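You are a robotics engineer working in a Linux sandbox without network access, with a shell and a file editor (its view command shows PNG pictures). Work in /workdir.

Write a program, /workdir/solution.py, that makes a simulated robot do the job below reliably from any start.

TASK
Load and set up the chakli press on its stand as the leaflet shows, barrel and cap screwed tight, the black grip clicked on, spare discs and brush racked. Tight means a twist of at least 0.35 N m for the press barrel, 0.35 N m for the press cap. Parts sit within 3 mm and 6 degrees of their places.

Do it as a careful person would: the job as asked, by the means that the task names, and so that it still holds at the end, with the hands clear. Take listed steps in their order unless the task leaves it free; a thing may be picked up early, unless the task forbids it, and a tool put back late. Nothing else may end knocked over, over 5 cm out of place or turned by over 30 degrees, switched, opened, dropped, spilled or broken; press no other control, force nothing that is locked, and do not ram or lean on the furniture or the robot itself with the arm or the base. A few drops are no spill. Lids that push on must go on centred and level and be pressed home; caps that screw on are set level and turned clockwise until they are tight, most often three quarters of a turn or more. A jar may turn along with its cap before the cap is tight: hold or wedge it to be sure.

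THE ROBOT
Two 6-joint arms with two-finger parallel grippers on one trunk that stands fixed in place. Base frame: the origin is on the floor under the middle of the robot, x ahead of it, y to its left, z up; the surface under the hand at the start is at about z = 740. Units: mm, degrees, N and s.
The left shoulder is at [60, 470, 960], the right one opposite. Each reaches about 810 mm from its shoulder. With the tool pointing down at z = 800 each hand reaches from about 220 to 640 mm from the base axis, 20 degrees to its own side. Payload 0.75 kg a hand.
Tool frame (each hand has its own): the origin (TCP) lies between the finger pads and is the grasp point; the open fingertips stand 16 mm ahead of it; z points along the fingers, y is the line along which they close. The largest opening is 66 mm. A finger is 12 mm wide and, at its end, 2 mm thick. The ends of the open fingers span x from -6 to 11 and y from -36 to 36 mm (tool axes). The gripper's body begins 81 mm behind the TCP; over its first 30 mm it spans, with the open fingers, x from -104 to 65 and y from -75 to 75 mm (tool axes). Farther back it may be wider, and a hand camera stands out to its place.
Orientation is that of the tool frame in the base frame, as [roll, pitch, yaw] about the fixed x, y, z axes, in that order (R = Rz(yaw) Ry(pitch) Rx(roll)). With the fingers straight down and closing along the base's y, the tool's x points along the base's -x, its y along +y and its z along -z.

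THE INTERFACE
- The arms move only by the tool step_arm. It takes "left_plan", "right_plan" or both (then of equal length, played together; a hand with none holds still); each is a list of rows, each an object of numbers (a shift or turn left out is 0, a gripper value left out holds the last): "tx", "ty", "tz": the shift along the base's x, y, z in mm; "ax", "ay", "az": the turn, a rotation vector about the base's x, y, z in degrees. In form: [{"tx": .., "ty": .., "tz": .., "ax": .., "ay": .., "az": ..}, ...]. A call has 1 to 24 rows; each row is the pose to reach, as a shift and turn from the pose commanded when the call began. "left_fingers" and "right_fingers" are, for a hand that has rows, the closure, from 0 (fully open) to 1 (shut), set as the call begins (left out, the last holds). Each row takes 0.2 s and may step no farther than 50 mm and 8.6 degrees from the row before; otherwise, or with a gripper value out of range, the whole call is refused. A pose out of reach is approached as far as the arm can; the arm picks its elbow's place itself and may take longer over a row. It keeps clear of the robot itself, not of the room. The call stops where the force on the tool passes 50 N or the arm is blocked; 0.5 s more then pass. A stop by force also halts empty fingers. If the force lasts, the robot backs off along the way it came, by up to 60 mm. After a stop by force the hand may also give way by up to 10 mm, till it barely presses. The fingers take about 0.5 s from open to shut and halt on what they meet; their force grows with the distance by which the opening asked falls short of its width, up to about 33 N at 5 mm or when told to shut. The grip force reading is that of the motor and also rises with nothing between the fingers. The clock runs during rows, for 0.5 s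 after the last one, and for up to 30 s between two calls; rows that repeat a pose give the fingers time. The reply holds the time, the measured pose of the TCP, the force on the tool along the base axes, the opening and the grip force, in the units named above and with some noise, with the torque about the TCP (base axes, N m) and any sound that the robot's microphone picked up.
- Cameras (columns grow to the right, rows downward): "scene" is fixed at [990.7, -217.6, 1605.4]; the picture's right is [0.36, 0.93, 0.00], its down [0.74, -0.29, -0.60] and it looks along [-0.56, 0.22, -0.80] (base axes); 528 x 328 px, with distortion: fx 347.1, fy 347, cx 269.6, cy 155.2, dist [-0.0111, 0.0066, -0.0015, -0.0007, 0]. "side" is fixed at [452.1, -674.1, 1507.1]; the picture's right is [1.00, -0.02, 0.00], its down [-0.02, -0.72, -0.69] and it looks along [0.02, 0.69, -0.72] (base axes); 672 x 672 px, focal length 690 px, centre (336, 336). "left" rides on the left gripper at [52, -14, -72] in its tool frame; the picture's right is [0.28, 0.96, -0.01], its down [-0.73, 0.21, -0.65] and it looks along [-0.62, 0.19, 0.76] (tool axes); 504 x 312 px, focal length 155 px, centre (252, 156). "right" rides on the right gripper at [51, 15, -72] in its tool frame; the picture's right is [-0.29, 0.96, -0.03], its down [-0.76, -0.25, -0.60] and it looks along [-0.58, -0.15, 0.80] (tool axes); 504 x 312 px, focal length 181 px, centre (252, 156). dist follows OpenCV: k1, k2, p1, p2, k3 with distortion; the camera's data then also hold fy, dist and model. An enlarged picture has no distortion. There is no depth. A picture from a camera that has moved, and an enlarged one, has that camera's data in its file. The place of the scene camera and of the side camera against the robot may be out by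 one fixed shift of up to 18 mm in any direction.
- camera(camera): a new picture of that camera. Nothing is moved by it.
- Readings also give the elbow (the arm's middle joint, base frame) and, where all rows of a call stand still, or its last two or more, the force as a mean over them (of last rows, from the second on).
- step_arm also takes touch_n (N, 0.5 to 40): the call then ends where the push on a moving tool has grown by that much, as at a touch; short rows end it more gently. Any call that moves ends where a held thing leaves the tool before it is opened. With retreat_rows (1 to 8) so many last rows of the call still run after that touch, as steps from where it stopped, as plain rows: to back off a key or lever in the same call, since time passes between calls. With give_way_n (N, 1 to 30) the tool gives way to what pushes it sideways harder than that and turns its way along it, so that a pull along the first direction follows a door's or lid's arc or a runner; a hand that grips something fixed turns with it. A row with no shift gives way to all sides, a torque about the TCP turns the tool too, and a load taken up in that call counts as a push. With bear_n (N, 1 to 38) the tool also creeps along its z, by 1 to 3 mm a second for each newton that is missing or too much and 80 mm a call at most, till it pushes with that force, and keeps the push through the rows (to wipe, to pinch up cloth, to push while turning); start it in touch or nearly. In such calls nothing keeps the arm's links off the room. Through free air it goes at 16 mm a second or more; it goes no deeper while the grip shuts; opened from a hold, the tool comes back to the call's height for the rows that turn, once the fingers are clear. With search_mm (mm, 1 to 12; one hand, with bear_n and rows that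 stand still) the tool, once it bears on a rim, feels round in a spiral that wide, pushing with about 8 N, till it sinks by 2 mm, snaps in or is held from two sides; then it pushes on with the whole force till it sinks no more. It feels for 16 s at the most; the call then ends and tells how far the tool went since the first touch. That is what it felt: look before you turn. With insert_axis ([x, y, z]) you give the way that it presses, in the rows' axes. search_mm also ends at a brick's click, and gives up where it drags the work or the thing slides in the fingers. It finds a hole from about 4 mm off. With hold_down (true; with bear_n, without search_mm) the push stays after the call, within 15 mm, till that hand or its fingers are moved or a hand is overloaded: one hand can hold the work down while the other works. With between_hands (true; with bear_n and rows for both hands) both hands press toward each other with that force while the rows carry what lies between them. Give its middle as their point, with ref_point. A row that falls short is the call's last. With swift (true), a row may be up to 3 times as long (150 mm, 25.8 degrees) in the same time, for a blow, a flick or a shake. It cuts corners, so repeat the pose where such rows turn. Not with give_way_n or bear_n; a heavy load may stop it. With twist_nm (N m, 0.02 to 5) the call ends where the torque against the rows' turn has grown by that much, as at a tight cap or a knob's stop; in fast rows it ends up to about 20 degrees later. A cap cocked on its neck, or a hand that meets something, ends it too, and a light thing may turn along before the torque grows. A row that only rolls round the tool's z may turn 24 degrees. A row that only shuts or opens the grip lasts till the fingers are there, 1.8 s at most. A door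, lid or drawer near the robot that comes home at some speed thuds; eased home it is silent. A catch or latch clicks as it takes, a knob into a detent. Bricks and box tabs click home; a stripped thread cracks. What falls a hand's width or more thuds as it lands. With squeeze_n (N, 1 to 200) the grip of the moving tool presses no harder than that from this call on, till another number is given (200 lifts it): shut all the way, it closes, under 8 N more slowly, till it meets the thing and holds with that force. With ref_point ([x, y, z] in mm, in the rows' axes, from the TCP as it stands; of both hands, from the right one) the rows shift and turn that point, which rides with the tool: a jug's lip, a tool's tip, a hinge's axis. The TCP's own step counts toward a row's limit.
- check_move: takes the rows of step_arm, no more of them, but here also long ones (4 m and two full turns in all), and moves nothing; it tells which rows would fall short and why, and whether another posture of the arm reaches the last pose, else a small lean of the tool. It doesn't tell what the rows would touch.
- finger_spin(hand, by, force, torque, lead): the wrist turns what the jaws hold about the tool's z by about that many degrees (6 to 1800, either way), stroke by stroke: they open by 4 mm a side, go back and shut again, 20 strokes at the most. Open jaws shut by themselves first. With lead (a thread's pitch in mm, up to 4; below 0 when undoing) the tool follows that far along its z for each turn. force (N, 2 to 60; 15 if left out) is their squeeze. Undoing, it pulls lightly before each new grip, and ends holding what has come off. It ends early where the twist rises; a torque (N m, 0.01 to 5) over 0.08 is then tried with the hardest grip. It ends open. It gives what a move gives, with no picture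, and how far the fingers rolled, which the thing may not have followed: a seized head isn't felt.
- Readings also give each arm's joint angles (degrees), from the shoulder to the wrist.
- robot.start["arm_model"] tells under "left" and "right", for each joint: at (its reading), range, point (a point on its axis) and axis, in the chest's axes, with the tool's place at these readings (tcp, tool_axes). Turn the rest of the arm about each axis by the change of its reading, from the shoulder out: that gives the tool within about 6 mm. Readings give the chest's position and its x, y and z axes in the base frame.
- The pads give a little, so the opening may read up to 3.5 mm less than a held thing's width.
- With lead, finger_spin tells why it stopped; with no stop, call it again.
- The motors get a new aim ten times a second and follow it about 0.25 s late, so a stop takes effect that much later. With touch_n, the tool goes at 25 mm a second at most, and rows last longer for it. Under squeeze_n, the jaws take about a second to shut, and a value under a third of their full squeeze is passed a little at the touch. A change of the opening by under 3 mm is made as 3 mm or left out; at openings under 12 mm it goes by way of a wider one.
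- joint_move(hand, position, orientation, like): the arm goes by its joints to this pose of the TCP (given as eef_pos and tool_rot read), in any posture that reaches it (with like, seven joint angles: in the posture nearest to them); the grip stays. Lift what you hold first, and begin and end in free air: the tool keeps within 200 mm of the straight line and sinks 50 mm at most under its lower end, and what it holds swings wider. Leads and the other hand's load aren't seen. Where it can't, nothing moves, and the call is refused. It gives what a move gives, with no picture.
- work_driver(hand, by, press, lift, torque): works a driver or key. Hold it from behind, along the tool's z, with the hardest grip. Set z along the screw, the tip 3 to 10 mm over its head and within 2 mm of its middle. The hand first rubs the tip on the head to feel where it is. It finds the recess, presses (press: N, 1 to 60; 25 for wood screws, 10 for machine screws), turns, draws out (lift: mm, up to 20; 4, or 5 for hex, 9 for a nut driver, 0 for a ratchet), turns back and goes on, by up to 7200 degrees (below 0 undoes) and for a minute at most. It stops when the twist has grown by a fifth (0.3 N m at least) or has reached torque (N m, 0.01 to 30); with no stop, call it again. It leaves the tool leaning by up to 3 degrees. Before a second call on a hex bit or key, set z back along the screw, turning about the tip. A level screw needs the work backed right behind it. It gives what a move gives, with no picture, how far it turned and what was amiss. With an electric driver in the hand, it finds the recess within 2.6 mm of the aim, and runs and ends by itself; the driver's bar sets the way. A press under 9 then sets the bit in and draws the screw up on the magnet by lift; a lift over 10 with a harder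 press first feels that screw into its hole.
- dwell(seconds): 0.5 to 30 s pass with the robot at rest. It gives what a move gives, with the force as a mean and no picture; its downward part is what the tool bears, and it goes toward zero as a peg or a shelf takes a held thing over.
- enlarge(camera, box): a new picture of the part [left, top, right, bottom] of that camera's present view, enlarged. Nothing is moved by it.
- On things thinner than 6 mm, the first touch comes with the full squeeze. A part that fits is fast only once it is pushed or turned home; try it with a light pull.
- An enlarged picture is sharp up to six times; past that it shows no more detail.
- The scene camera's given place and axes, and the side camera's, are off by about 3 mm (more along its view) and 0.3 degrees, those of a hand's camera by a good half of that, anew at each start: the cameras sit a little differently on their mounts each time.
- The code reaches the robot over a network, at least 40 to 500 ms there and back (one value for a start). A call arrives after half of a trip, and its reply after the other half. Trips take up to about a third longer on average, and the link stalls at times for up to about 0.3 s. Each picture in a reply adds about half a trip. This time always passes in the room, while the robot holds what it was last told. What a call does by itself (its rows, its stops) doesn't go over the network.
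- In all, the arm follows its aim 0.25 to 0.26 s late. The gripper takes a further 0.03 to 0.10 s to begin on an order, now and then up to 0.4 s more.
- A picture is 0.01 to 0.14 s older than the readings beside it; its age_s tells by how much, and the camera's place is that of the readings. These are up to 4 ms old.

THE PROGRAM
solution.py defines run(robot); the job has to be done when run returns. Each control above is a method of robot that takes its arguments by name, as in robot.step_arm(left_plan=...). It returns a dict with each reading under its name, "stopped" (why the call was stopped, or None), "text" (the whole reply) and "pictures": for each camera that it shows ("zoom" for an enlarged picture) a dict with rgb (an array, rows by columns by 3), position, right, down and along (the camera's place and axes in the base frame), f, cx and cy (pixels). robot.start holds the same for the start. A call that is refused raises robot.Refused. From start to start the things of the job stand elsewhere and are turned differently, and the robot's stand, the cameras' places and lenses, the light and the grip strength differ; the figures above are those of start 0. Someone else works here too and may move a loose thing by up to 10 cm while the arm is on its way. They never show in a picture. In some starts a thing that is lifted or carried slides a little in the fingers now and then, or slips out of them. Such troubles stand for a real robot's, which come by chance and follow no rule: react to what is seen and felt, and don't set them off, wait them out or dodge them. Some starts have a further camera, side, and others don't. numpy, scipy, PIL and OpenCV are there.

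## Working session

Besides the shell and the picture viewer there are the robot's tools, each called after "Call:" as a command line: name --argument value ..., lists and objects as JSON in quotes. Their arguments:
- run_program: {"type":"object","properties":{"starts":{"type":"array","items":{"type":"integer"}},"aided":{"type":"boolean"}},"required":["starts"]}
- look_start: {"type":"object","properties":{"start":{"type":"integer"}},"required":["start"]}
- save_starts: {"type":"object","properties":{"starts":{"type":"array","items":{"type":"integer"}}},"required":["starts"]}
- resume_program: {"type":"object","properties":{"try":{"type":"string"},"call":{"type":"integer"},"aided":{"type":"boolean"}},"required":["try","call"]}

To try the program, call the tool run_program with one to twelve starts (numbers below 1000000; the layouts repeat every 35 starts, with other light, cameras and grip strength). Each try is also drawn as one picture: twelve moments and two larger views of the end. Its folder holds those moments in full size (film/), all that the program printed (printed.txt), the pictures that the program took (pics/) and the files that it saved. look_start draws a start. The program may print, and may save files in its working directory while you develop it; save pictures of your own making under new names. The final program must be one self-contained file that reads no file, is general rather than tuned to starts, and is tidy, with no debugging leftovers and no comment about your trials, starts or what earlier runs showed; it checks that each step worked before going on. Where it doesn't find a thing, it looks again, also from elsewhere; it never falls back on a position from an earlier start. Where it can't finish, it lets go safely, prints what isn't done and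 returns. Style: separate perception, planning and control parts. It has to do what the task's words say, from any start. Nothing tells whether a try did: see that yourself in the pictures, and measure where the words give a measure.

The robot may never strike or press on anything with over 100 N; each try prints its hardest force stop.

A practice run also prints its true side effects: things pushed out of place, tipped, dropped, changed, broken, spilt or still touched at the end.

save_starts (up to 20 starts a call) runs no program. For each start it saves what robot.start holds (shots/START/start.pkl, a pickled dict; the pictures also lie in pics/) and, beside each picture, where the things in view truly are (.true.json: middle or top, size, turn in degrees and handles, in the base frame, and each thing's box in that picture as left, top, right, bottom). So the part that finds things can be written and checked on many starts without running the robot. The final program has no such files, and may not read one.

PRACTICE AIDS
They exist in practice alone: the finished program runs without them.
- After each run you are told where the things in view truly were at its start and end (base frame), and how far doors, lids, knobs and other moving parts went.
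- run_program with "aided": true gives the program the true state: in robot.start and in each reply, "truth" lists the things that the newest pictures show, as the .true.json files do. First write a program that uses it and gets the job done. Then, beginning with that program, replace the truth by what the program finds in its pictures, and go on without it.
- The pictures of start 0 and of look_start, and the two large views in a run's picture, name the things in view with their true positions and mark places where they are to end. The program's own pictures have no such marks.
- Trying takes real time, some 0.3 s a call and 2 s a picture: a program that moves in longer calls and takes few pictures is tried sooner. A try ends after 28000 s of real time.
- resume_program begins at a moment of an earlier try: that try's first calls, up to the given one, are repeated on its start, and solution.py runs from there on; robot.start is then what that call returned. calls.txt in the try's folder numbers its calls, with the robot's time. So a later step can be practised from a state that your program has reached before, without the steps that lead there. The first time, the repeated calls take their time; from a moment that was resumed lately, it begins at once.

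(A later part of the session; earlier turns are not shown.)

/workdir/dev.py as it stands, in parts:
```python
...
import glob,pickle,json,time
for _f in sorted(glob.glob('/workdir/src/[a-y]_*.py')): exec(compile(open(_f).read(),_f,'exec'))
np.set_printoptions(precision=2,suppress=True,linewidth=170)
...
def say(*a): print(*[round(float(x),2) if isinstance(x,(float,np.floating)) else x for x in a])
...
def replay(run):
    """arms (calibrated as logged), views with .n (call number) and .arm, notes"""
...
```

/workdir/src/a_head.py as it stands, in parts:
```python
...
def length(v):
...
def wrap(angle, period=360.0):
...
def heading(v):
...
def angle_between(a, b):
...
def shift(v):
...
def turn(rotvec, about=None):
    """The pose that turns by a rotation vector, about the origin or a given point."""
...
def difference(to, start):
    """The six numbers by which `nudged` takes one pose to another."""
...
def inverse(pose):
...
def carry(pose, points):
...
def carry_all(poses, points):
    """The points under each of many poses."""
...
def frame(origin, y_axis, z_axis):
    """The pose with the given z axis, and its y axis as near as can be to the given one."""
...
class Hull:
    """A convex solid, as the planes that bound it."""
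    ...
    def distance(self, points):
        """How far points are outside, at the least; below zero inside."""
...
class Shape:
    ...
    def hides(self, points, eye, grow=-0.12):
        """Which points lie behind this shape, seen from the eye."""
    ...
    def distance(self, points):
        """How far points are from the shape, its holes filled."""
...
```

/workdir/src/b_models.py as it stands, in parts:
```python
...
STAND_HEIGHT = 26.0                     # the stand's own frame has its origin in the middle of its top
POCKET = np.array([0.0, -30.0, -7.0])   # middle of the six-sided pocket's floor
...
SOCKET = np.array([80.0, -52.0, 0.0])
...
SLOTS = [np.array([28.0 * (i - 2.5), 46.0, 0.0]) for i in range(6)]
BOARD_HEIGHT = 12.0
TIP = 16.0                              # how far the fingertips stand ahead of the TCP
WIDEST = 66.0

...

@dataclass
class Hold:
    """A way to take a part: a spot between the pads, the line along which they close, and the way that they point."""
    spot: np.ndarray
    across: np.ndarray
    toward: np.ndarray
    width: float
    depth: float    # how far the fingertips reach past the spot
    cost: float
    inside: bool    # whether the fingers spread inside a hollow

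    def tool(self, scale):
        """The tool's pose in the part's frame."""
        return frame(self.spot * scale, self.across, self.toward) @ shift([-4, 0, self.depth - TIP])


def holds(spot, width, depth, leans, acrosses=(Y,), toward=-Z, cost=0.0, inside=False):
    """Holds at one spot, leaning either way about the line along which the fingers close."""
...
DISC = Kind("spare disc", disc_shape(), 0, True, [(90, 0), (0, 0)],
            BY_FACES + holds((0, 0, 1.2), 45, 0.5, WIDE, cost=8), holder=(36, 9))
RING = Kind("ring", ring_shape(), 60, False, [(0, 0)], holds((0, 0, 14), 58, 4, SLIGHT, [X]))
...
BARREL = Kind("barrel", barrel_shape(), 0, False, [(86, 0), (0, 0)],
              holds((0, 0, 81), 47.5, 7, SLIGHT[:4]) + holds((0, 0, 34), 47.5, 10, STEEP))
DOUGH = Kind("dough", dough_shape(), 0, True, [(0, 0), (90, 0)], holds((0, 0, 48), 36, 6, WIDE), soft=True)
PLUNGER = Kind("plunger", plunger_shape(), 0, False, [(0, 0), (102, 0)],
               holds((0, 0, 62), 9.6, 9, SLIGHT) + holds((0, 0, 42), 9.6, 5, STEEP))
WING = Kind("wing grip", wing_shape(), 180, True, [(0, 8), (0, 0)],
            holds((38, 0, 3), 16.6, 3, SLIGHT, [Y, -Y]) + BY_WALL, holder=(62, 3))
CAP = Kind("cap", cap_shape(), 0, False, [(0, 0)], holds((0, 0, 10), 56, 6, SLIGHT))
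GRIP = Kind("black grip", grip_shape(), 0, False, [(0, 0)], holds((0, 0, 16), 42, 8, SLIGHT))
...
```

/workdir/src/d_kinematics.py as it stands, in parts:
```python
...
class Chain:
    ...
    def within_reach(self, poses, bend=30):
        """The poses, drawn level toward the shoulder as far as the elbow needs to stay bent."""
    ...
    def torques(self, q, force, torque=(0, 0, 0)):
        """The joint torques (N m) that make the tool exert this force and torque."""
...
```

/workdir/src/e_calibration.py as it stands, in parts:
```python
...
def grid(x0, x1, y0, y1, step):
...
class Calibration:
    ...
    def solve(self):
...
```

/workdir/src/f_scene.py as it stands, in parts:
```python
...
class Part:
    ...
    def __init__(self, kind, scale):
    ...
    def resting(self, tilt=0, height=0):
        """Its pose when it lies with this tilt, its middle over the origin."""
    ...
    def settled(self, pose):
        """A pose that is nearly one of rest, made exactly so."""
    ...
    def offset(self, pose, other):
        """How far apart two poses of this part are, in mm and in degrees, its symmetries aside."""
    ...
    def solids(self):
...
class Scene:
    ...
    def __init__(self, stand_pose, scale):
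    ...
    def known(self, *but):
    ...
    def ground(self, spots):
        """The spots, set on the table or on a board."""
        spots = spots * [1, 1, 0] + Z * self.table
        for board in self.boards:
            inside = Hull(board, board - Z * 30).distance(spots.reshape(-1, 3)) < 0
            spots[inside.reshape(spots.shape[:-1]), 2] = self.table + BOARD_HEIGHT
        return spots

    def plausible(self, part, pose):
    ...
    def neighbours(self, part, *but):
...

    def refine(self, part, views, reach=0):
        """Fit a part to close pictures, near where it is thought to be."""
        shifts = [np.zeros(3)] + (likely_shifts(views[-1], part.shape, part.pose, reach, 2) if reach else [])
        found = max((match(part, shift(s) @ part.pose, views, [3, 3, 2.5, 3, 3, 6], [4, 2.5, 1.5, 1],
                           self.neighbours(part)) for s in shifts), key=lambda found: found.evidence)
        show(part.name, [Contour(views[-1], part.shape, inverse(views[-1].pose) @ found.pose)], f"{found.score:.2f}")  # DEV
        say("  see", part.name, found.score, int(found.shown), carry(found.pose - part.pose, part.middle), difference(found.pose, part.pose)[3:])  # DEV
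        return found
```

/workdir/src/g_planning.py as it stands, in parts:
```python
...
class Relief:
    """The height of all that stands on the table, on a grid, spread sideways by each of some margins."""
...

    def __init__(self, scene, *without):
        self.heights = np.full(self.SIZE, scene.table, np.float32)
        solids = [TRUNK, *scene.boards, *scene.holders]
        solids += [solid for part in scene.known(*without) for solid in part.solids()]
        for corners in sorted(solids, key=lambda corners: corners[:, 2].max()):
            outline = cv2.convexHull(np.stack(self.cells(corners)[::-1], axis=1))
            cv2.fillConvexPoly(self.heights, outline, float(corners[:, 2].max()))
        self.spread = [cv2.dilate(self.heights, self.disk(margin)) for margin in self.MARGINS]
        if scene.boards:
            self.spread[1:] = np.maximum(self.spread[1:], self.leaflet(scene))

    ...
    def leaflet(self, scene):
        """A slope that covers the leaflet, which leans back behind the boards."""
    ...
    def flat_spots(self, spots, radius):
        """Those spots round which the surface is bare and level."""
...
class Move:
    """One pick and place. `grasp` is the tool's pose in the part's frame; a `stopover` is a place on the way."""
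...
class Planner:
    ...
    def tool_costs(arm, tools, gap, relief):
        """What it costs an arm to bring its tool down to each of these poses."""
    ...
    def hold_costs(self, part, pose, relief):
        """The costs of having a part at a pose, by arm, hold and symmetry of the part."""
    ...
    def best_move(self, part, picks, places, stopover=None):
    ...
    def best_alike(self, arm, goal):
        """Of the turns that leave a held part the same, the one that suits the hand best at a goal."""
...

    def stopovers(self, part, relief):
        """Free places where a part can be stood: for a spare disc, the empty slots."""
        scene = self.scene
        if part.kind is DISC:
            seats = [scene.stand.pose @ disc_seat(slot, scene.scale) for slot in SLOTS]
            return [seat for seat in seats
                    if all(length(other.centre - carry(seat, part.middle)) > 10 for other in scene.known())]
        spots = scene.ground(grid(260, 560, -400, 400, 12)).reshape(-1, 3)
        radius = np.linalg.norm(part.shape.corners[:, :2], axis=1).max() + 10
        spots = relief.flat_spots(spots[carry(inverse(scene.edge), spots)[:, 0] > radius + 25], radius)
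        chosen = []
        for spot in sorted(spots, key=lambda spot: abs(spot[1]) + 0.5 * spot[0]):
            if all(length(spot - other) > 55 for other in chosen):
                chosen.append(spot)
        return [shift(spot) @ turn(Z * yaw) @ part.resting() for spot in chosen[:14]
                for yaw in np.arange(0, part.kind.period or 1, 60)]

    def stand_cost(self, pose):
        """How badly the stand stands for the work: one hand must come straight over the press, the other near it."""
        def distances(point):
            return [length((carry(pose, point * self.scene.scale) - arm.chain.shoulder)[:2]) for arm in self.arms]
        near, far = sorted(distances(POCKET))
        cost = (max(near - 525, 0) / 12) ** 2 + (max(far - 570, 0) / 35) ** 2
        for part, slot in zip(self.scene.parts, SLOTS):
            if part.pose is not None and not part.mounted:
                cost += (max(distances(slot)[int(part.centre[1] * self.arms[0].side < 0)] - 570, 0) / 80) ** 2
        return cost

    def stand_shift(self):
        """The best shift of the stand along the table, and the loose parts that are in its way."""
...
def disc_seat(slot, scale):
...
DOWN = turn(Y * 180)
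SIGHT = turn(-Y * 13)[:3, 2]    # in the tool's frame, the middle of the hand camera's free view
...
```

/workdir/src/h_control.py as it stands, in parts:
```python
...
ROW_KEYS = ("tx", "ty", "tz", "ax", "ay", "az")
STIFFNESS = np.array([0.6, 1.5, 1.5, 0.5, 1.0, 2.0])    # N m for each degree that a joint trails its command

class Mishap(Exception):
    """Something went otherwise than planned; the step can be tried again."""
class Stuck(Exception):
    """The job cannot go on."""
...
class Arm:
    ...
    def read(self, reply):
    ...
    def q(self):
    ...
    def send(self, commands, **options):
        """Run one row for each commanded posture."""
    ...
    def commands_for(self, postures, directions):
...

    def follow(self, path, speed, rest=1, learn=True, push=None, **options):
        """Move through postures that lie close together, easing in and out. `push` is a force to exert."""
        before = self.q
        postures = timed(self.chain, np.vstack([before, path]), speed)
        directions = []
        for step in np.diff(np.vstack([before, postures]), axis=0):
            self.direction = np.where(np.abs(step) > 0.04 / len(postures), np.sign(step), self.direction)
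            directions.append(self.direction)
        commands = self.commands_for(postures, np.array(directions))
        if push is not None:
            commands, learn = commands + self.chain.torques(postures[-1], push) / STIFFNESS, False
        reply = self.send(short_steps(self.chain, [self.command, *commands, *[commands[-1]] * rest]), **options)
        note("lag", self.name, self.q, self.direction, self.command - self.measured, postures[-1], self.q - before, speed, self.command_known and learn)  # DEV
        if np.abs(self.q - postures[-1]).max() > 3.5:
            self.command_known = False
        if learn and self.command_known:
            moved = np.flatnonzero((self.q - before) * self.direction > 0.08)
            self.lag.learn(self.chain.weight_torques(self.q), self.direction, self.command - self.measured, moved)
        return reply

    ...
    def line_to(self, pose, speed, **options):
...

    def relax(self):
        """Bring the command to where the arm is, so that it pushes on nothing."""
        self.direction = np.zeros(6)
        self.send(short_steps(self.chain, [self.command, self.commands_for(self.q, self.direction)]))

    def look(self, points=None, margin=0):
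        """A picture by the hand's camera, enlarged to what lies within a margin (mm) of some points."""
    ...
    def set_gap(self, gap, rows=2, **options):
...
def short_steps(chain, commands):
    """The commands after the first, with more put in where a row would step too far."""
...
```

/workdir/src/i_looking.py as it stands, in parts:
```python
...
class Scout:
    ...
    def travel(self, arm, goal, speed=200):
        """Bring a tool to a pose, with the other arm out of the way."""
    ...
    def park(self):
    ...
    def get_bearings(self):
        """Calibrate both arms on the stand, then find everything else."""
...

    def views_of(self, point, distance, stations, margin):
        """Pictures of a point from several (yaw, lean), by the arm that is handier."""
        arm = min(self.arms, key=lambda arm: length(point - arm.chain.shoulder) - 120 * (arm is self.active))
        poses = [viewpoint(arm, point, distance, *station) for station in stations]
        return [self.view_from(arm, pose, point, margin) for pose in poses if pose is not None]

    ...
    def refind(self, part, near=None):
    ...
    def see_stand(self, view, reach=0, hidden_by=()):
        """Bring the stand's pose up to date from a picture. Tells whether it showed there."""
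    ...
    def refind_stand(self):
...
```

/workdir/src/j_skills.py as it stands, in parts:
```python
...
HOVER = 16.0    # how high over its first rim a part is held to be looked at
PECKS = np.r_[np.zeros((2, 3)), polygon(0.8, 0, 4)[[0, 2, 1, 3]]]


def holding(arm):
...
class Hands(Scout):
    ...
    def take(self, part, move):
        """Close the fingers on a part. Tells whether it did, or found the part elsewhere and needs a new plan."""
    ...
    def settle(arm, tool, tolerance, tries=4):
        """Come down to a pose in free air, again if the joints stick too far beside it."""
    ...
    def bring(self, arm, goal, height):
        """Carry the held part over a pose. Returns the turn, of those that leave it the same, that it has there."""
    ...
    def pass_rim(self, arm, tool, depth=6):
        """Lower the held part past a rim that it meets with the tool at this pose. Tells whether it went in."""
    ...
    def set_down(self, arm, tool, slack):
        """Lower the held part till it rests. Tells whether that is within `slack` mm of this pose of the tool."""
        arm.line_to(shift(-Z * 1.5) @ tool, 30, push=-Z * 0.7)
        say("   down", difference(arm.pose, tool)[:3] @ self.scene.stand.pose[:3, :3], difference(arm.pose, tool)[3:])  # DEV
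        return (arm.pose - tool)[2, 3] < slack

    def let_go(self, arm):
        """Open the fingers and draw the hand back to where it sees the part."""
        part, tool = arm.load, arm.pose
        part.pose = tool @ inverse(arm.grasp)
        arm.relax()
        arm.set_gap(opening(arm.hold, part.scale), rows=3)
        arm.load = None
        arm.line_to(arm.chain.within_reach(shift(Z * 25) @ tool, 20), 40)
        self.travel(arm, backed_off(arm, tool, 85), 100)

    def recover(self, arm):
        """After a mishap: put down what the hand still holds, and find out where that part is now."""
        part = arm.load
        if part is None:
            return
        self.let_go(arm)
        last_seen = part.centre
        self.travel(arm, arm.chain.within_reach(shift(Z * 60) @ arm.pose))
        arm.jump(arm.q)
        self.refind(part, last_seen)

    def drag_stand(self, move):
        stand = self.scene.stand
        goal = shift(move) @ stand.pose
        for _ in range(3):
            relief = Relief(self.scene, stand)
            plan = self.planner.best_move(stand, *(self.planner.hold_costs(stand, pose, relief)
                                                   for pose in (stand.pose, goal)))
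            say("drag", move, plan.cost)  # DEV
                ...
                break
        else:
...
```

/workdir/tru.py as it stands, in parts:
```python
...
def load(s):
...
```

```bash
cd /workdir && python - <<'E'
import re
def sub(path, old, new, count=1):
    s=open(path).read()
    assert old in s, (path, old)
    open(path,'w').write(s.replace(old,new,count))

# ---- control
h='src/h_control.py'
sub(h,'[0.6, 1.5, 1.5, 0.5, 1.0, 2.0])    #','[1.5, 4.5, 4.5, 1.0, 1.2, 0.17])   #')
sub(h,'''    def relax(self):
        """Bring the command to where the arm is, so that it pushes on nothing."""
        self.direction = np.zeros(6)
        self.send(short_steps(self.chain, [self.command, self.commands_for(self.q, self.direction)]))
''','''    def exert(self, pose, push=0.0, twist=0.0):
        """Push down (N) and twist clockwise (N m) on what keeps the tool at a pose; with neither, relax there."""
        q, self.direction = self.chain.solve(pose), np.zeros(6)
        command = self.commands_for(q, self.direction) + self.chain.torques(q, -Z * push, -Z * twist) / STIFFNESS
        return self.send(short_steps(self.chain, [self.command, (self.command + command) / 2, command]))
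''')
sub(h,'push=None, **options):\n        """Move through postures that lie close together, easing in and out. `push` is a force to exert."""','push=0.0, **options):\n        """Move through postures that lie close together, easing in and out, and pushing down with a force."""')
sub(h,'''        if push is not None:
            commands, learn = commands + self.chain.torques(postures[-1], push) / STIFFNESS, False''','''        if push:
            commands, learn = commands + self.chain.torques(postures[-1], -Z * push) / STIFFNESS, False''')

# ---- models
b='src/b_models.py'
open(b,'a').write('''

@dataclass
class Tightening:
    """How a thread is done up: the hold, the twist (N m), the push (N) that keeps the stand from turning along."""
    hold: Hold
    twist: float
    push: float
    beats: int      # how long the twist is kept up, since a thread that meets its seat goes on yielding


BY_NECK, BY_SKIRT = holds((0, 0, 71), 47.5, 0, [0])[0], holds((0, 0, 4.5), 56, 0, [0])[0]
BARREL_HOME, BARREL_AGAIN = Tightening(BY_NECK, 0.9, 14, 24), Tightening(BY_NECK, 0.85, 14, 5)
CAP_HOME = Tightening(BY_SKIRT, 0.58, 7, 3)     # less than the barrel's twist, which would turn with the wing grip
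LEAD = 2.0
''')

# ---- scene
f='src/f_scene.py'
sub(f,'''        """The spots, set on the table or on a board."""
        spots = spots * [1, 1, 0] + Z * self.table
        for board in self.boards:
            inside = Hull(board, board - Z * 30).distance(spots.reshape(-1, 3)) < 0
            spots[inside.reshape(spots.shape[:-1]), 2] = self.table + BOARD_HEIGHT
        return spots
''','''        """The spots, set on the table, on a board or on the stand."""
        spots = spots * [1, 1, 0] + Z * self.table
        for corners, height in zip([self.stand.solids()[0], *self.boards], [STAND_HEIGHT * self.scale] + 2 * [BOARD_HEIGHT]):
            inside = Hull(corners + Z * 50, corners - Z * 50).distance(spots.reshape(-1, 3)) < 0
            spots[inside.reshape(spots.shape[:-1]), 2] = self.table + height
        return spots
''')
sub(f,'''    def refine(self, part, views, reach=0):
        """Fit a part to close pictures, near where it is thought to be."""''','''    def refine(self, part, views, reach=0, sigmas=(3, 3, 2.5, 3, 3, 6)):
        """Fit a part to close pictures, near where it is thought to be."""''')
sub(f,'views, [3, 3, 2.5, 3, 3, 6], [4, 2.5, 1.5, 1],\n                           self.neighbours(part)) for s in shifts)','views, sigmas, [4, 2.5, 1.5, 1], self.neighbours(part))\n                     for s in shifts)')

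# ---- planning
g='src/g_planning.py'
s=open(g).read()
a=s.index('    def stopovers('); e=s.index('    def stand_cost(')
s=s[:a]+'''    def free_spots(self, relief, radius):
        """Places on the table and the boards where nothing stands, the handiest first."""
        scene = self.scene
        spots = scene.ground(grid(260, 560, -400, 400, 12)).reshape(-1, 3)
        usable = (carry(inverse(scene.edge), spots)[:, 0] > radius + 25) & (spots[:, 2] < scene.table + BOARD_HEIGHT + 1)
        chosen = []
        for spot in sorted(relief.flat_spots(spots[usable], radius), key=lambda spot: abs(spot[1]) + 0.5 * spot[0]):
            if all(length(spot - other) > 55 for other in chosen):
                chosen.append(spot)
        return chosen[:14]

    def stopovers(self, part, relief):
        """Free places where a part can be stood: for a spare disc, the empty slots."""
        scene = self.scene
        if part.kind is DISC:
            seats = [scene.stand.pose @ disc_seat(slot, scene.scale) for slot in SLOTS]
            return [seat for seat in seats
                    if all(length(other.centre - carry(seat, part.middle)) > 10 for other in scene.known())]
        spots = self.free_spots(relief, np.linalg.norm(part.shape.corners[:, :2], axis=1).max() + 10)
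        return [shift(spot) @ turn(Z * yaw) @ part.resting() for spot in spots
                for yaw in np.arange(0, part.kind.period or 1, 60)]

    def clearing(self, part, stand_move):
        """The move that takes a part out of the way of the stand."""
        relief = Relief(self.scene, part)
        top = self.scene.stand.solids()[0]
        later = Relief(self.scene, part, more=[np.r_[top, top + stand_move]])
        picks = self.hold_costs(part, part.pose, relief)
        return min([Move(np.inf)] + [self.best_move(part, picks, self.hold_costs(part, stopover, later), stopover)
                                     for stopover in self.stopovers(part, later)], key=lambda move: move.cost)

    def resting_place(self, arm):
        """A free place for a held part, in the pose of rest that the hand can give it with the least tilting."""
        part = arm.load
        spots = self.free_spots(Relief(self.scene, part), np.ptp(part.shape.corners, axis=0).max() / 2 + 10)
        tilt = angle_between(part.pose[:3, 2], Z)
        for rest in [*sorted({rest for rest, _ in part.kind.rests}, key=lambda rest: abs(rest - tilt)), tilt]:
            for spot in sorted(spots, key=lambda spot: length(spot - arm.chain.shoulder)):
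                for yaw in range(0, 360, 30):
                    place = shift(spot) @ turn(Z * yaw) @ part.resting(rest)
                    if self.best_alike(arm, place) is not None:
                        return place
        return None

    def brace(self, rod, crown):
        """For the click: an arm and its pose to pinch the rod from the side, the other and its pose on the crown."""
        relief = Relief(self.scene, *(self.scene.part(kind) for kind in (PLUNGER, CAP, GRIP)))
        pitches, ways = np.meshgrid([10, 15, 20, 26], np.arange(0, 360, 6))
        pinches = np.array([shift(rod + Z * (3 - 0.2 * (pitch - 10))) @ turn(Z * way) @ turn(X * 180)
                            @ turn(Y * (90 - pitch)) @ shift([0.55, 0, 7 - TIP])
                            for pitch, way in zip(pitches.flat, ways.flat)])
        presses = np.array([shift(crown) @ turn(Z * way) @ DOWN @ shift([-4.25, 0, -TIP]) for way in ways[:, 0]])
        options = []
        for holder, presser in (self.arms, self.arms[::-1]):
            holding = sum(self.tool_costs(holder, pinches @ shift(-Z * back), WIDEST, relief) for back in (0, 60))
            pinch = pinches[(holding := holding + pitches.ravel() / 4).argmin()]
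            pressing = self.tool_costs(presser, presses, 0, relief) + 2 * presses[:, :3, 0] @ pinch[:3, 2]
            options.append((holding.min() + pressing.min(), holder, pinch, presser, presses[pressing.argmin()]))
        return min(options, key=lambda option: option[0])

    def vantages(self, arm, point):
        """Two poses of a tool from which its camera sees a point closely, from different sides."""
        distances, ways = np.array([175, 215, 270]), np.arange(0, 360, 20)
        poses = np.array([[shift(point) @ turn(Z * way) @ turn(-Y * 14) @ DOWN @ shift(-arm.mount[:3, 3] - SIGHT * far)
                           for far in distances] for way in ways])
        relief = Relief(self.scene)
        costs = self.tool_costs(arm, poses, arm.gap, relief) + self.tool_costs(arm, shift(-Z * 20) @ poses, arm.gap, relief)
        costs += distances / 25 + np.abs(arm.chain.solve(poses) - arm.q).max(axis=-1) / 150
        for part in self.scene.known(self.scene.stand):
            if 30 < length((part.centre - point)[:2]) < 120:
                eyes = carry_all(inverse(part.pose) @ poses[:, 0], arm.mount[None, :3, 3])[:, 0]
                costs += [6 * part.shape.hides(carry(inverse(part.pose), point)[None], eye) for eye in eyes]
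        poses, costs = poses[np.arange(len(ways)), costs.argmin(axis=1)], costs.min(axis=1)
        pairs = np.add.outer(costs * 1.01, costs) + np.maximum(120 - np.abs(wrap(np.subtract.outer(ways, ways))), 0) / 8
        return [poses[i] for i in np.unravel_index(pairs.argmin(), pairs.shape) if np.isfinite(costs[i])]

'''+s[e:]
s=s.replace('def __init__(self, scene, *without):','def __init__(self, scene, *without, more=()):').replace('*scene.boards, *scene.holders]','*scene.boards, *scene.holders, *more]')
open(g,'w').write(s)

# ---- looking
i='src/i_looking.py'
sub(i,'''        """Pictures of a point from several (yaw, lean), by the arm that is handier."""
        arm = min(self.arms, key=lambda arm: length(point - arm.chain.shoulder) - 120 * (arm is self.active))
''','''        """Pictures of a point from several (yaw, lean)."""
        arm = self.handier(point, 120)
''')
sub(i,'''    def views_of(''','''    def handier(self, point, bonus=0):
        """The arm that is nearer to a point, with a bonus (mm) for the one that is at work."""
        return min(self.arms, key=lambda arm: length(point - arm.chain.shoulder) - bonus * (arm is self.active))

    def inspect(self, *parts):
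        """See the stand, and parts on it from two sides. Tells whether they all show about where they should."""
        scene, centre = self.scene, parts[0].centre
        arm = self.handier(centre, 60)
        views = []
        for pose in self.planner.vantages(arm, centre):
            self.travel(arm, pose)
            if not views and not self.see_stand(arm.look(np.vstack(scene.stand.solids())), 8):
                self.refind_stand()
                raise Mishap("the stand has moved")
            views.append([arm.look(np.vstack(part.solids()), 8) for part in parts])
        for part, own in zip(parts, zip(*views)):
            found = scene.refine(part, own)
            if not found.good:
                return False
            part.pose = found.pose
        return bool(views)

    def views_of(''')

# ---- skills
j='src/j_skills.py'
sub(j,'push=-Z * 0.7)','push=2)')
sub(j,'        arm.relax()\n','        arm.exert(tool)\n')
s=open(j).read()
a=s.index('    def recover('); e=s.index('    def drag_stand(')
s=s[:a]+'''    def put_aside(self, arm, place):
        alike = self.bring(arm, place, 14 * (arm.load.kind is DISC))
        self.set_down(arm, place @ alike @ arm.grasp, 4)
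        self.let_go(arm)

    def lay_down(self, arm):
        """Put what a hand holds on a free place, going by feel."""
        arm.load.pose = arm.pose @ inverse(arm.grasp)
        place = None if arm.load.mounted or arm.load is self.scene.stand else self.planner.resting_place(arm)
        if place is not None:
            tool = place @ self.planner.best_alike(arm, place) @ arm.grasp
            self.travel(arm, arm.chain.within_reach(shift(Z * 25) @ tool, 20), 120)
            self.set_down(arm, tool, 4)
        self.let_go(arm)

    def screw(self, part, tightening):
        """Turn a part that sits on its thread, stroke by stroke, until it holds the twist. Returns the whole turn."""
        turned = 0.0
        for _ in range(8):
            arm = self.handier(part.centre)
            grasps = part.symmetries @ tightening.hold.tool(part.scale) @ shift(X * 2)
            part.pose = part.settled(part.pose)
            grasp = grasps[np.abs(arm.chain.solve(part.pose @ grasps)[:, 5] - STROKE[0]).argmin()]
            if not self.take(part, Move(0, arm, tightening.hold, grasp)):
                raise Mishap(f"the {part.name} is not where it was")
            begun = arm.q[5]
            tight = self.spin(arm, begun - STROKE[1]) and self.tighten(arm, tightening)
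            turned += begun - arm.q[5]
            say("  stroke", part.name, turned, tight)  # DEV
            seated = part.pose
            self.let_go(arm)
            part.pose = seated
            if not self.see_stand(arm.look(np.vstack(self.scene.stand.solids())), 8):
                self.refind_stand()
            if tight:
                return turned
        raise Mishap(f"the {part.name} does not get tight")

    @staticmethod
    def spin(arm, angle):
        """Turn the held part clockwise down its thread. Tells whether the twist has risen."""
        start = arm.pose
        axis = (start @ inverse(arm.grasp))[:3, 3]
        arm.exert(start, 3)
        path = [shift(-Z * LEAD * a / 360) @ turn(-Z * a, axis) @ start for a in np.linspace(0, angle, 60)[1:]]
        reply = arm.follow(arm.chain.solve(np.array(path)), 34, push=3, twist_nm=0.2)
        return bool(reply["stopped"]) or arm.torque[2] > 0.2

    @staticmethod
    def tighten(arm, tightening):
        """Keep up the twist on the held part. Tells whether it bore it without turning on or slipping far."""
        start, begun = arm.pose, arm.q[5]
        axis = (start @ inverse(arm.grasp))[:3, 3]
        asked, borne = tightening.twist, 0
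        while borne < tightening.beats and begun - arm.q[5] < 32 and asked < 4 * tightening.twist:
            arm.exert(shift(Z * (arm.pose - start)[2, 3]) @ turn(Z * (arm.q[5] - begun), axis) @ start,
                      tightening.push, min(asked, 1.35 * tightening.twist))
            borne += arm.torque[2] > 0.82 * tightening.twist
            asked = min(asked, 1.3 * tightening.twist) if borne else asked
            asked += np.clip(0.5 * (tightening.twist - arm.torque[2]), -0.3, 0.07)
            say("   twist", begun - arm.q[5], arm.torque[2], arm.force[2], (arm.pose - start)[2, 3])  # DEV
        return borne >= 0.6 * tightening.beats

    def click_on(self, grip, rod):
        """Press the grip home while the other hand pinches the rod, which spares the dough. Tells if it clicked."""
        cost, holder, pinch, presser, press = self.planner.brace(rod, carry(grip.pose, Z * GRIP_HEIGHT * grip.scale))
        say("brace", cost, holder.name, holder.chain.solve(pinch).round(), pinch[:3, 2], presser.chain.solve(press).round())  # DEV
        if not np.isfinite(cost):
            raise Stuck("the press cannot be reached with both hands")
        holder.set_gap(WIDEST, squeeze_n=200)
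        presser.set_gap(0, squeeze_n=200)
        self.travel(holder, pinch @ shift(-Z * 60))
        try:
            self.pinch(holder, pinch, ROD_WIDTH * grip.scale)
            pinched, self.active = holder.pose, None
            self.travel(presser, presser.chain.within_reach(shift(Z * 25) @ press, 20), 120)
            clicked = self.press(presser, press)
            holder.line_to(shift(Z) @ pinched, 15, push=-2)
            say("  lifted", difference(holder.pose, pinched))  # DEV
        finally:
            if self.active is presser:
                self.park()
            self.active = holder
            holder.set_gap(WIDEST, rows=3)
            holder.line_to(pinch @ shift(-Z * 60), 60)
        return clicked

    @staticmethod
    def pinch(arm, tool, width):
        """Reach level for an upright rod and close on it, a little higher or lower if the fingers meet something."""
        for higher in (0, 2, -2, 4):
            for _ in range(4):
                arm.line_to(shift(Z * (higher + 4)) @ tool @ shift(-Z * 6), 50, rest=0)
                arm.line_to(shift(Z * higher) @ tool, 15)
                say("   pinch", difference(arm.pose, tool)[:3] @ tool[:3, :3])  # DEV
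                if length((arm.pose - tool)[:3, 3] - Z * higher) < 1.5:
                    break
            arm.set_gap(0, rows=4)
            say("   pinched", arm.gap, difference(arm.pose, tool)[:3] @ tool[:3, :3])  # DEV
            if abs(arm.gap + 1 - width) < 3:
                return
            arm.set_gap(WIDEST, rows=3)
        raise Mishap("the fingers did not close on the plunger's rod")

    def press(self, arm, tool):
        """Push down with the shut fingers, harder and harder until there is a click. Tells whether there was."""
        self.settle(arm, shift(Z * 5) @ tool, 1.5)
        arm.line_to(tool, 15, push=2)
        for push in range(4, 50, 3):
            clicked = "click" in arm.exert(shift(Z * (arm.pose - tool)[2, 3]) @ tool, push)["text"]
            say("   press", push, arm.force[2], difference(arm.pose, tool)[:3])  # DEV
            if clicked or arm.force[2] > 37 or (tool - arm.pose)[2, 3] > 11:
                break
        arm.exert(arm.pose)
        arm.line_to(arm.chain.within_reach(shift(Z * 25) @ tool, 20), 40)
        return clicked

'''+s[e:]
s=s.replace("[[0, 2, 1, 3]]]\n","[[0, 2, 1, 3]]]\nSTROKE = (155, -132)    # the wrist's roll as a stroke of screwing begins and ends\n")
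open(j,'w').write(s)
sub(b,'BOARD_HEIGHT = 12.0\n','BOARD_HEIGHT = 12.0\nROD_WIDTH, CAP_HEIGHT, GRIP_HEIGHT = 9.6, 28.0, 27.0\n')
E
cat > src/z_job.py <<'E'


# ============================================================================ the job

@dataclass
class Step:
    """One picture of the leaflet. A place is given as a part that is already there and a point in its frame."""
    part: Part
    rims: list          # the places where the part meets a rim on its way down
    seat: tuple
    drop: float = 0.0   # how far above its seat it is let go, where the fingers cannot follow it down
    slack: float = 2.0  # how far short of its seat it may rest before it is screwed or pressed home
    attitude: np.ndarray = field(default_factory=lambda: np.eye(4))
    done: bool = False


def leaflet_steps(scene):
    stand, middle = scene.stand, POCKET * [1, 1, 0]
    ring, star, barrel, dough, plunger, wing, cap, grip, brush = scene.parts[len(SLOTS):]
    scene.parts[:len(SLOTS)] = sorted(scene.parts[:len(SLOTS)], key=lambda disc: disc.centre[0])
    on_edge = turn(Y * 90) @ shift(-scene.parts[0].middle)
    return [*(Step(disc, [(stand, slot + Z * 22.5)], (stand, slot + Z * 9), attitude=on_edge)
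              for disc, slot in zip(scene.parts, SLOTS)),
            Step(ring, [(stand, middle)], (stand, POCKET)),
            Step(star, [], (ring, Z * 5.6), drop=14.5),
            Step(barrel, [(ring, Z * 17.8)], (ring, Z * 8), slack=6.5),
            Step(dough, [(barrel, Z * 85)], (barrel, Z * 0), drop=47, slack=5),
            Step(plunger, [(barrel, Z * 88)], (barrel, Z * 58.2), slack=3),
            Step(wing, [(barrel, Z * 87.3)], (barrel, Z * 70.2), attitude=turn(Z * 1.5)),
            Step(cap, [(plunger, Z * 71), (barrel, Z * 88)], (barrel, Z * 76.5), slack=7),
            Step(grip, [(plunger, Z * 88)], (plunger, Z * 74), slack=3.5),
            Step(brush, [(stand, SOCKET + Z * 18)], (stand, SOCKET), slack=4)]


class Job(Hands):
    """Works through the leaflet, checks each step and tries it again after a mishap."""

    steps = ()

    def work(self):
        self.get_bearings()
        self.steps = leaflet_steps(self.scene)
        self.persist(self.arrange_stand)
        fastenings = {BARREL: self.screw_barrel, DOUGH: self.retighten_barrel, CAP: self.screw_cap, GRIP: self.click_grip}
        for step in self.steps:
            if step.part.kind is DISC and SKIP_DISCS:  # DEV
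                continue  # DEV
            self.persist(self.mount, step)
            if step.part.kind in fastenings:
                self.persist(fastenings[step.part.kind], step)
            step.done = True

    def persist(self, action, *arguments):
        for _ in range(6):
            try:
                self.recover()
                return action(*arguments)
            except Mishap as mishap:
                say("MISHAP", mishap)  # DEV
                reason = str(mishap)
        raise Stuck(reason)

    def step_of(self, kind):
        return next(step for step in self.steps if step.part.kind is kind)

    def recover(self):
        """If a hand had a part when something went wrong: put it down, or find out where it fell."""
        arm = self.active
        if arm is None or arm.load is None:
            return
        part = arm.load
        if holding(arm) or part.mounted or part is self.scene.stand:
            self.lay_down(arm)
            return
        self.let_go(arm)
        last_seen = part.centre
        step = next(step for step in self.steps if step.part is part)
        seat = self.place_of(step, step.seat)
        if length((carry(seat, part.middle) - last_seen)[:2]) < 15:
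            part.pose = seat
            if self.inspect(part):
                part.mounted = self.sits(step, step.slack)
                return
        self.refind(part, last_seen)

    def place_of(self, step, place, above=0.0):
        base, point = place
        scene = self.scene
        spot = carry(base.pose, point * scene.scale) + Z * above * scene.scale
        return shift(spot) @ turn(Z * heading(scene.stand.pose[:, 0])) @ step.attitude

    def sits(self, step, slack=0.0):
        """Whether a part was last seen at its place, or no more than `slack` above it."""
        part, seat = step.part, self.place_of(step, step.seat)
        off = carry(part.pose - seat, part.middle)
        say("SITS", part.name, carry(inverse(self.scene.stand.pose), part.pose[:3, 3]) / part.scale, off, part.offset(part.pose, seat)[1])  # DEV
        return (length(off[:2]) < (5 if part.kind.soft else 3) and -3 < off[2] < max(2.5, slack + 1)
                and part.offset(part.pose, seat)[1] < 6)

    def arrange_stand(self):
        """Slide the stand to where both hands reach it well, after clearing its way."""
        for _ in range(6):
            move, blockers = self.planner.stand_shift()
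            say("stand shift", move, [b.name for b in blockers], self.planner.stand_cost(self.scene.stand.pose), self.planner.stand_cost(shift(move) @ self.scene.stand.pose))  # DEV
            if not move.any():
                return
            if not blockers:
                self.drag_stand(move)
                continue
            clearing = self.planner.clearing(blockers[0], move)
            if not np.isfinite(clearing.cost):
                return
            if self.take(blockers[0], clearing):
                self.put_aside(clearing.arm, clearing.stopover)

    def fetch(self, step):
        part = step.part
        for _ in range(6):
            move = self.planner.move(part, self.place_of(step, step.seat, step.drop))
            say("STEP", part.name, move.cost, move.arm.name, move.hold.spot, move.hold.toward, move.stopover is not None and move.stopover[:3, 3], move.arm.chain.solve(part.pose @ move.grasp).round())  # DEV
            if not np.isfinite(move.cost):
                raise Stuck(f"the {part.name} cannot be reached")
            if self.take(part, move):
                if move.stopover is None:
                    return move.arm
                self.put_aside(move.arm, move.stopover)
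        raise Mishap(f"the {part.name} could not be taken")

    def see_base(self, arm, step):
        """From above its place, with the part in hand: see exactly where that is."""
        scene = self.scene
        self.see_stand(arm.look(np.vstack(scene.stand.solids())), 0, [step.part])
        for base in dict([*step.rims, step.seat]):
            if base.kind in (RING, BARREL):
                found = scene.refine(base, [arm.look(np.vstack(base.solids()), 6)], sigmas=(1, 1, 0, 0, 0, 2))
                if found.good and found.shown > 100:
                    base.pose = found.pose

    def put_in(self, arm, step):
        seat = self.place_of(step, step.seat, step.drop)
        top = self.place_of(step, step.rims[0]) if step.rims else seat
        alike = self.bring(arm, seat, (top - seat)[2, 3])
        self.see_base(arm, step)
        in_hand = alike @ arm.grasp
        if not all(self.pass_rim(arm, self.place_of(step, rim) @ in_hand) for rim in step.rims):
            return False
        tool = self.place_of(step, step.seat, step.drop) @ in_hand
        if not step.drop:
            return self.set_down(arm, tool, step.slack)
        self.settle(arm, tool, 9 if step.rims else 1.0, 8)
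        return (arm.pose - tool)[2, 3] < step.slack

    def mount(self, step):
        part = step.part
        if not part.mounted:
            arm = self.fetch(step)
            if not any(self.put_in(arm, step) for _ in range(3)):
                raise Mishap(f"the {part.name} did not go in")
            self.let_go(arm)
            part.pose, part.mounted = shift(-Z * step.drop * part.scale) @ part.pose, True
        if not self.inspect(part):
            self.refind(part)
        if not self.sits(step, step.slack):
            part.mounted = False
            raise Mishap(f"the {part.name} does not sit in its place")
        if part.kind in (RING, BARREL):
            part.pose = part.settled(part.pose)
        if part.kind is WING:
            self.inspect(self.scene.part(PLUNGER))

    def screw_barrel(self, step):
        self.screw(step.part, BARREL_HOME)
        if not (self.inspect(step.part) and self.sits(step)):
            raise Stuck("the barrel is tight short of its seat")
        step.part.pose = step.part.settled(step.part.pose)

    def retighten_barrel(self, _):
        """The dough's weight settles the star disc, which eases the barrel on it."""
        self.screw(self.scene.part(BARREL), BARREL_AGAIN)

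    def screw_cap(self, step):
        wing = self.step_of(WING)
        self.screw(step.part, CAP_HOME)
        if not (self.inspect(step.part, wing.part) and self.sits(step) and self.sits(wing)):
            raise Stuck("the cap or the wing grip is out of place")
        self.inspect(self.scene.part(PLUNGER))

    def click_grip(self, step):
        grip, cap = step.part, self.scene.part(CAP)
        if not self.click_on(grip, carry(cap.pose, Z * CAP_HEIGHT * cap.scale) + Z * 3):
            self.inspect(grip)
            raise Mishap("the black grip did not click")
        self.inspect(grip)
        self.sits(step)

    def finish(self):
        """Leave nothing in the fingers, and the hands clear of the work."""
        if self.active and self.active.load:
            self.lay_down(self.active) if holding(self.active) else self.let_go(self.active)
        self.park()


def run(robot):
    job = Job(robot)
    try:
        job.work()
    except (Stuck, Mishap, robot.Refused) as trouble:
        undone = [step.part.name for step in job.steps if not step.done] or ["the whole job"]
        print(f"Stopped, because {trouble}. Not done: {', '.join(undone)}.")
    finally:
        job.finish()
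E
cat devhead.py build.py; echo 'SKIP_DISCS=False' >> devhead.py; echo 'SKIP_DISCS=True' > exp/nd.py; python build.py exp/nd.py
cat > exp/p1.py <<'E'
import sys; sys.path.insert(0,'/workdir')
from dev import *
import time
arms,views,notes=replay('013_start33')
print([ (k if isinstance(k,str) else k[0]) for k in notes][:3] if not isinstance(notes,dict) else list(notes))
E
grep -n "def replay" -A22 dev.py
```

```text
import os
os.environ['OPENBLAS_NUM_THREADS']='1'; os.environ['OMP_NUM_THREADS']='1'
"""build.py [exp/eN.py | final]"""
import sys,glob,re
a=sys.argv[1] if len(sys.argv)>1 else ''
src=''.join(open(f).read() for f in sorted(glob.glob('/workdir/src/[a-z]_*.py')))
if a=='final': out=''.join(l for l in src.splitlines(True) if not l.rstrip().endswith('# DEV'))
else: out=open('/workdir/devhead.py').read()+src+('\n'+open(a).read() if a else '')+open('/workdir/devtail.py').read()
compile(out,'solution.py','exec'); open('/workdir/solution.py','w').write(out); print(len(out.splitlines()),'lines')
2385 lines
67:def replay(run):
68-    """arms (calibrated as logged), views with .n (call number) and .arm, notes"""
69-    V=[];N={};i=-1
70-    for n,k,r in readlog(run):
71-        if n=='note': N.setdefault(k,[]).append((i,*r)); continue
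72-        i+=1
73-        if n=='start': rb=Stub(); rb.start=r; A={h:Arm(rb,h) for h in('left','right')}; N['start']=r
74-        if 'left_eef_pos' in r: last=r
75-        if n=='enlarge' and k['camera'] in A:
76-            a=A[k['camera']]; a.read(last); v=View(r['pictures']['zoom']); v.arm=a; v.joints=a.measured; v.gap=a.gap; v.n=i; v.truth=r.get('truth'); V.append(v)
77-    for h,a in A.items(): a.offsets,a.mount=N['cal'][0][3][h]
78-    return A,[v.arm.seat(v) for v in V],N
```

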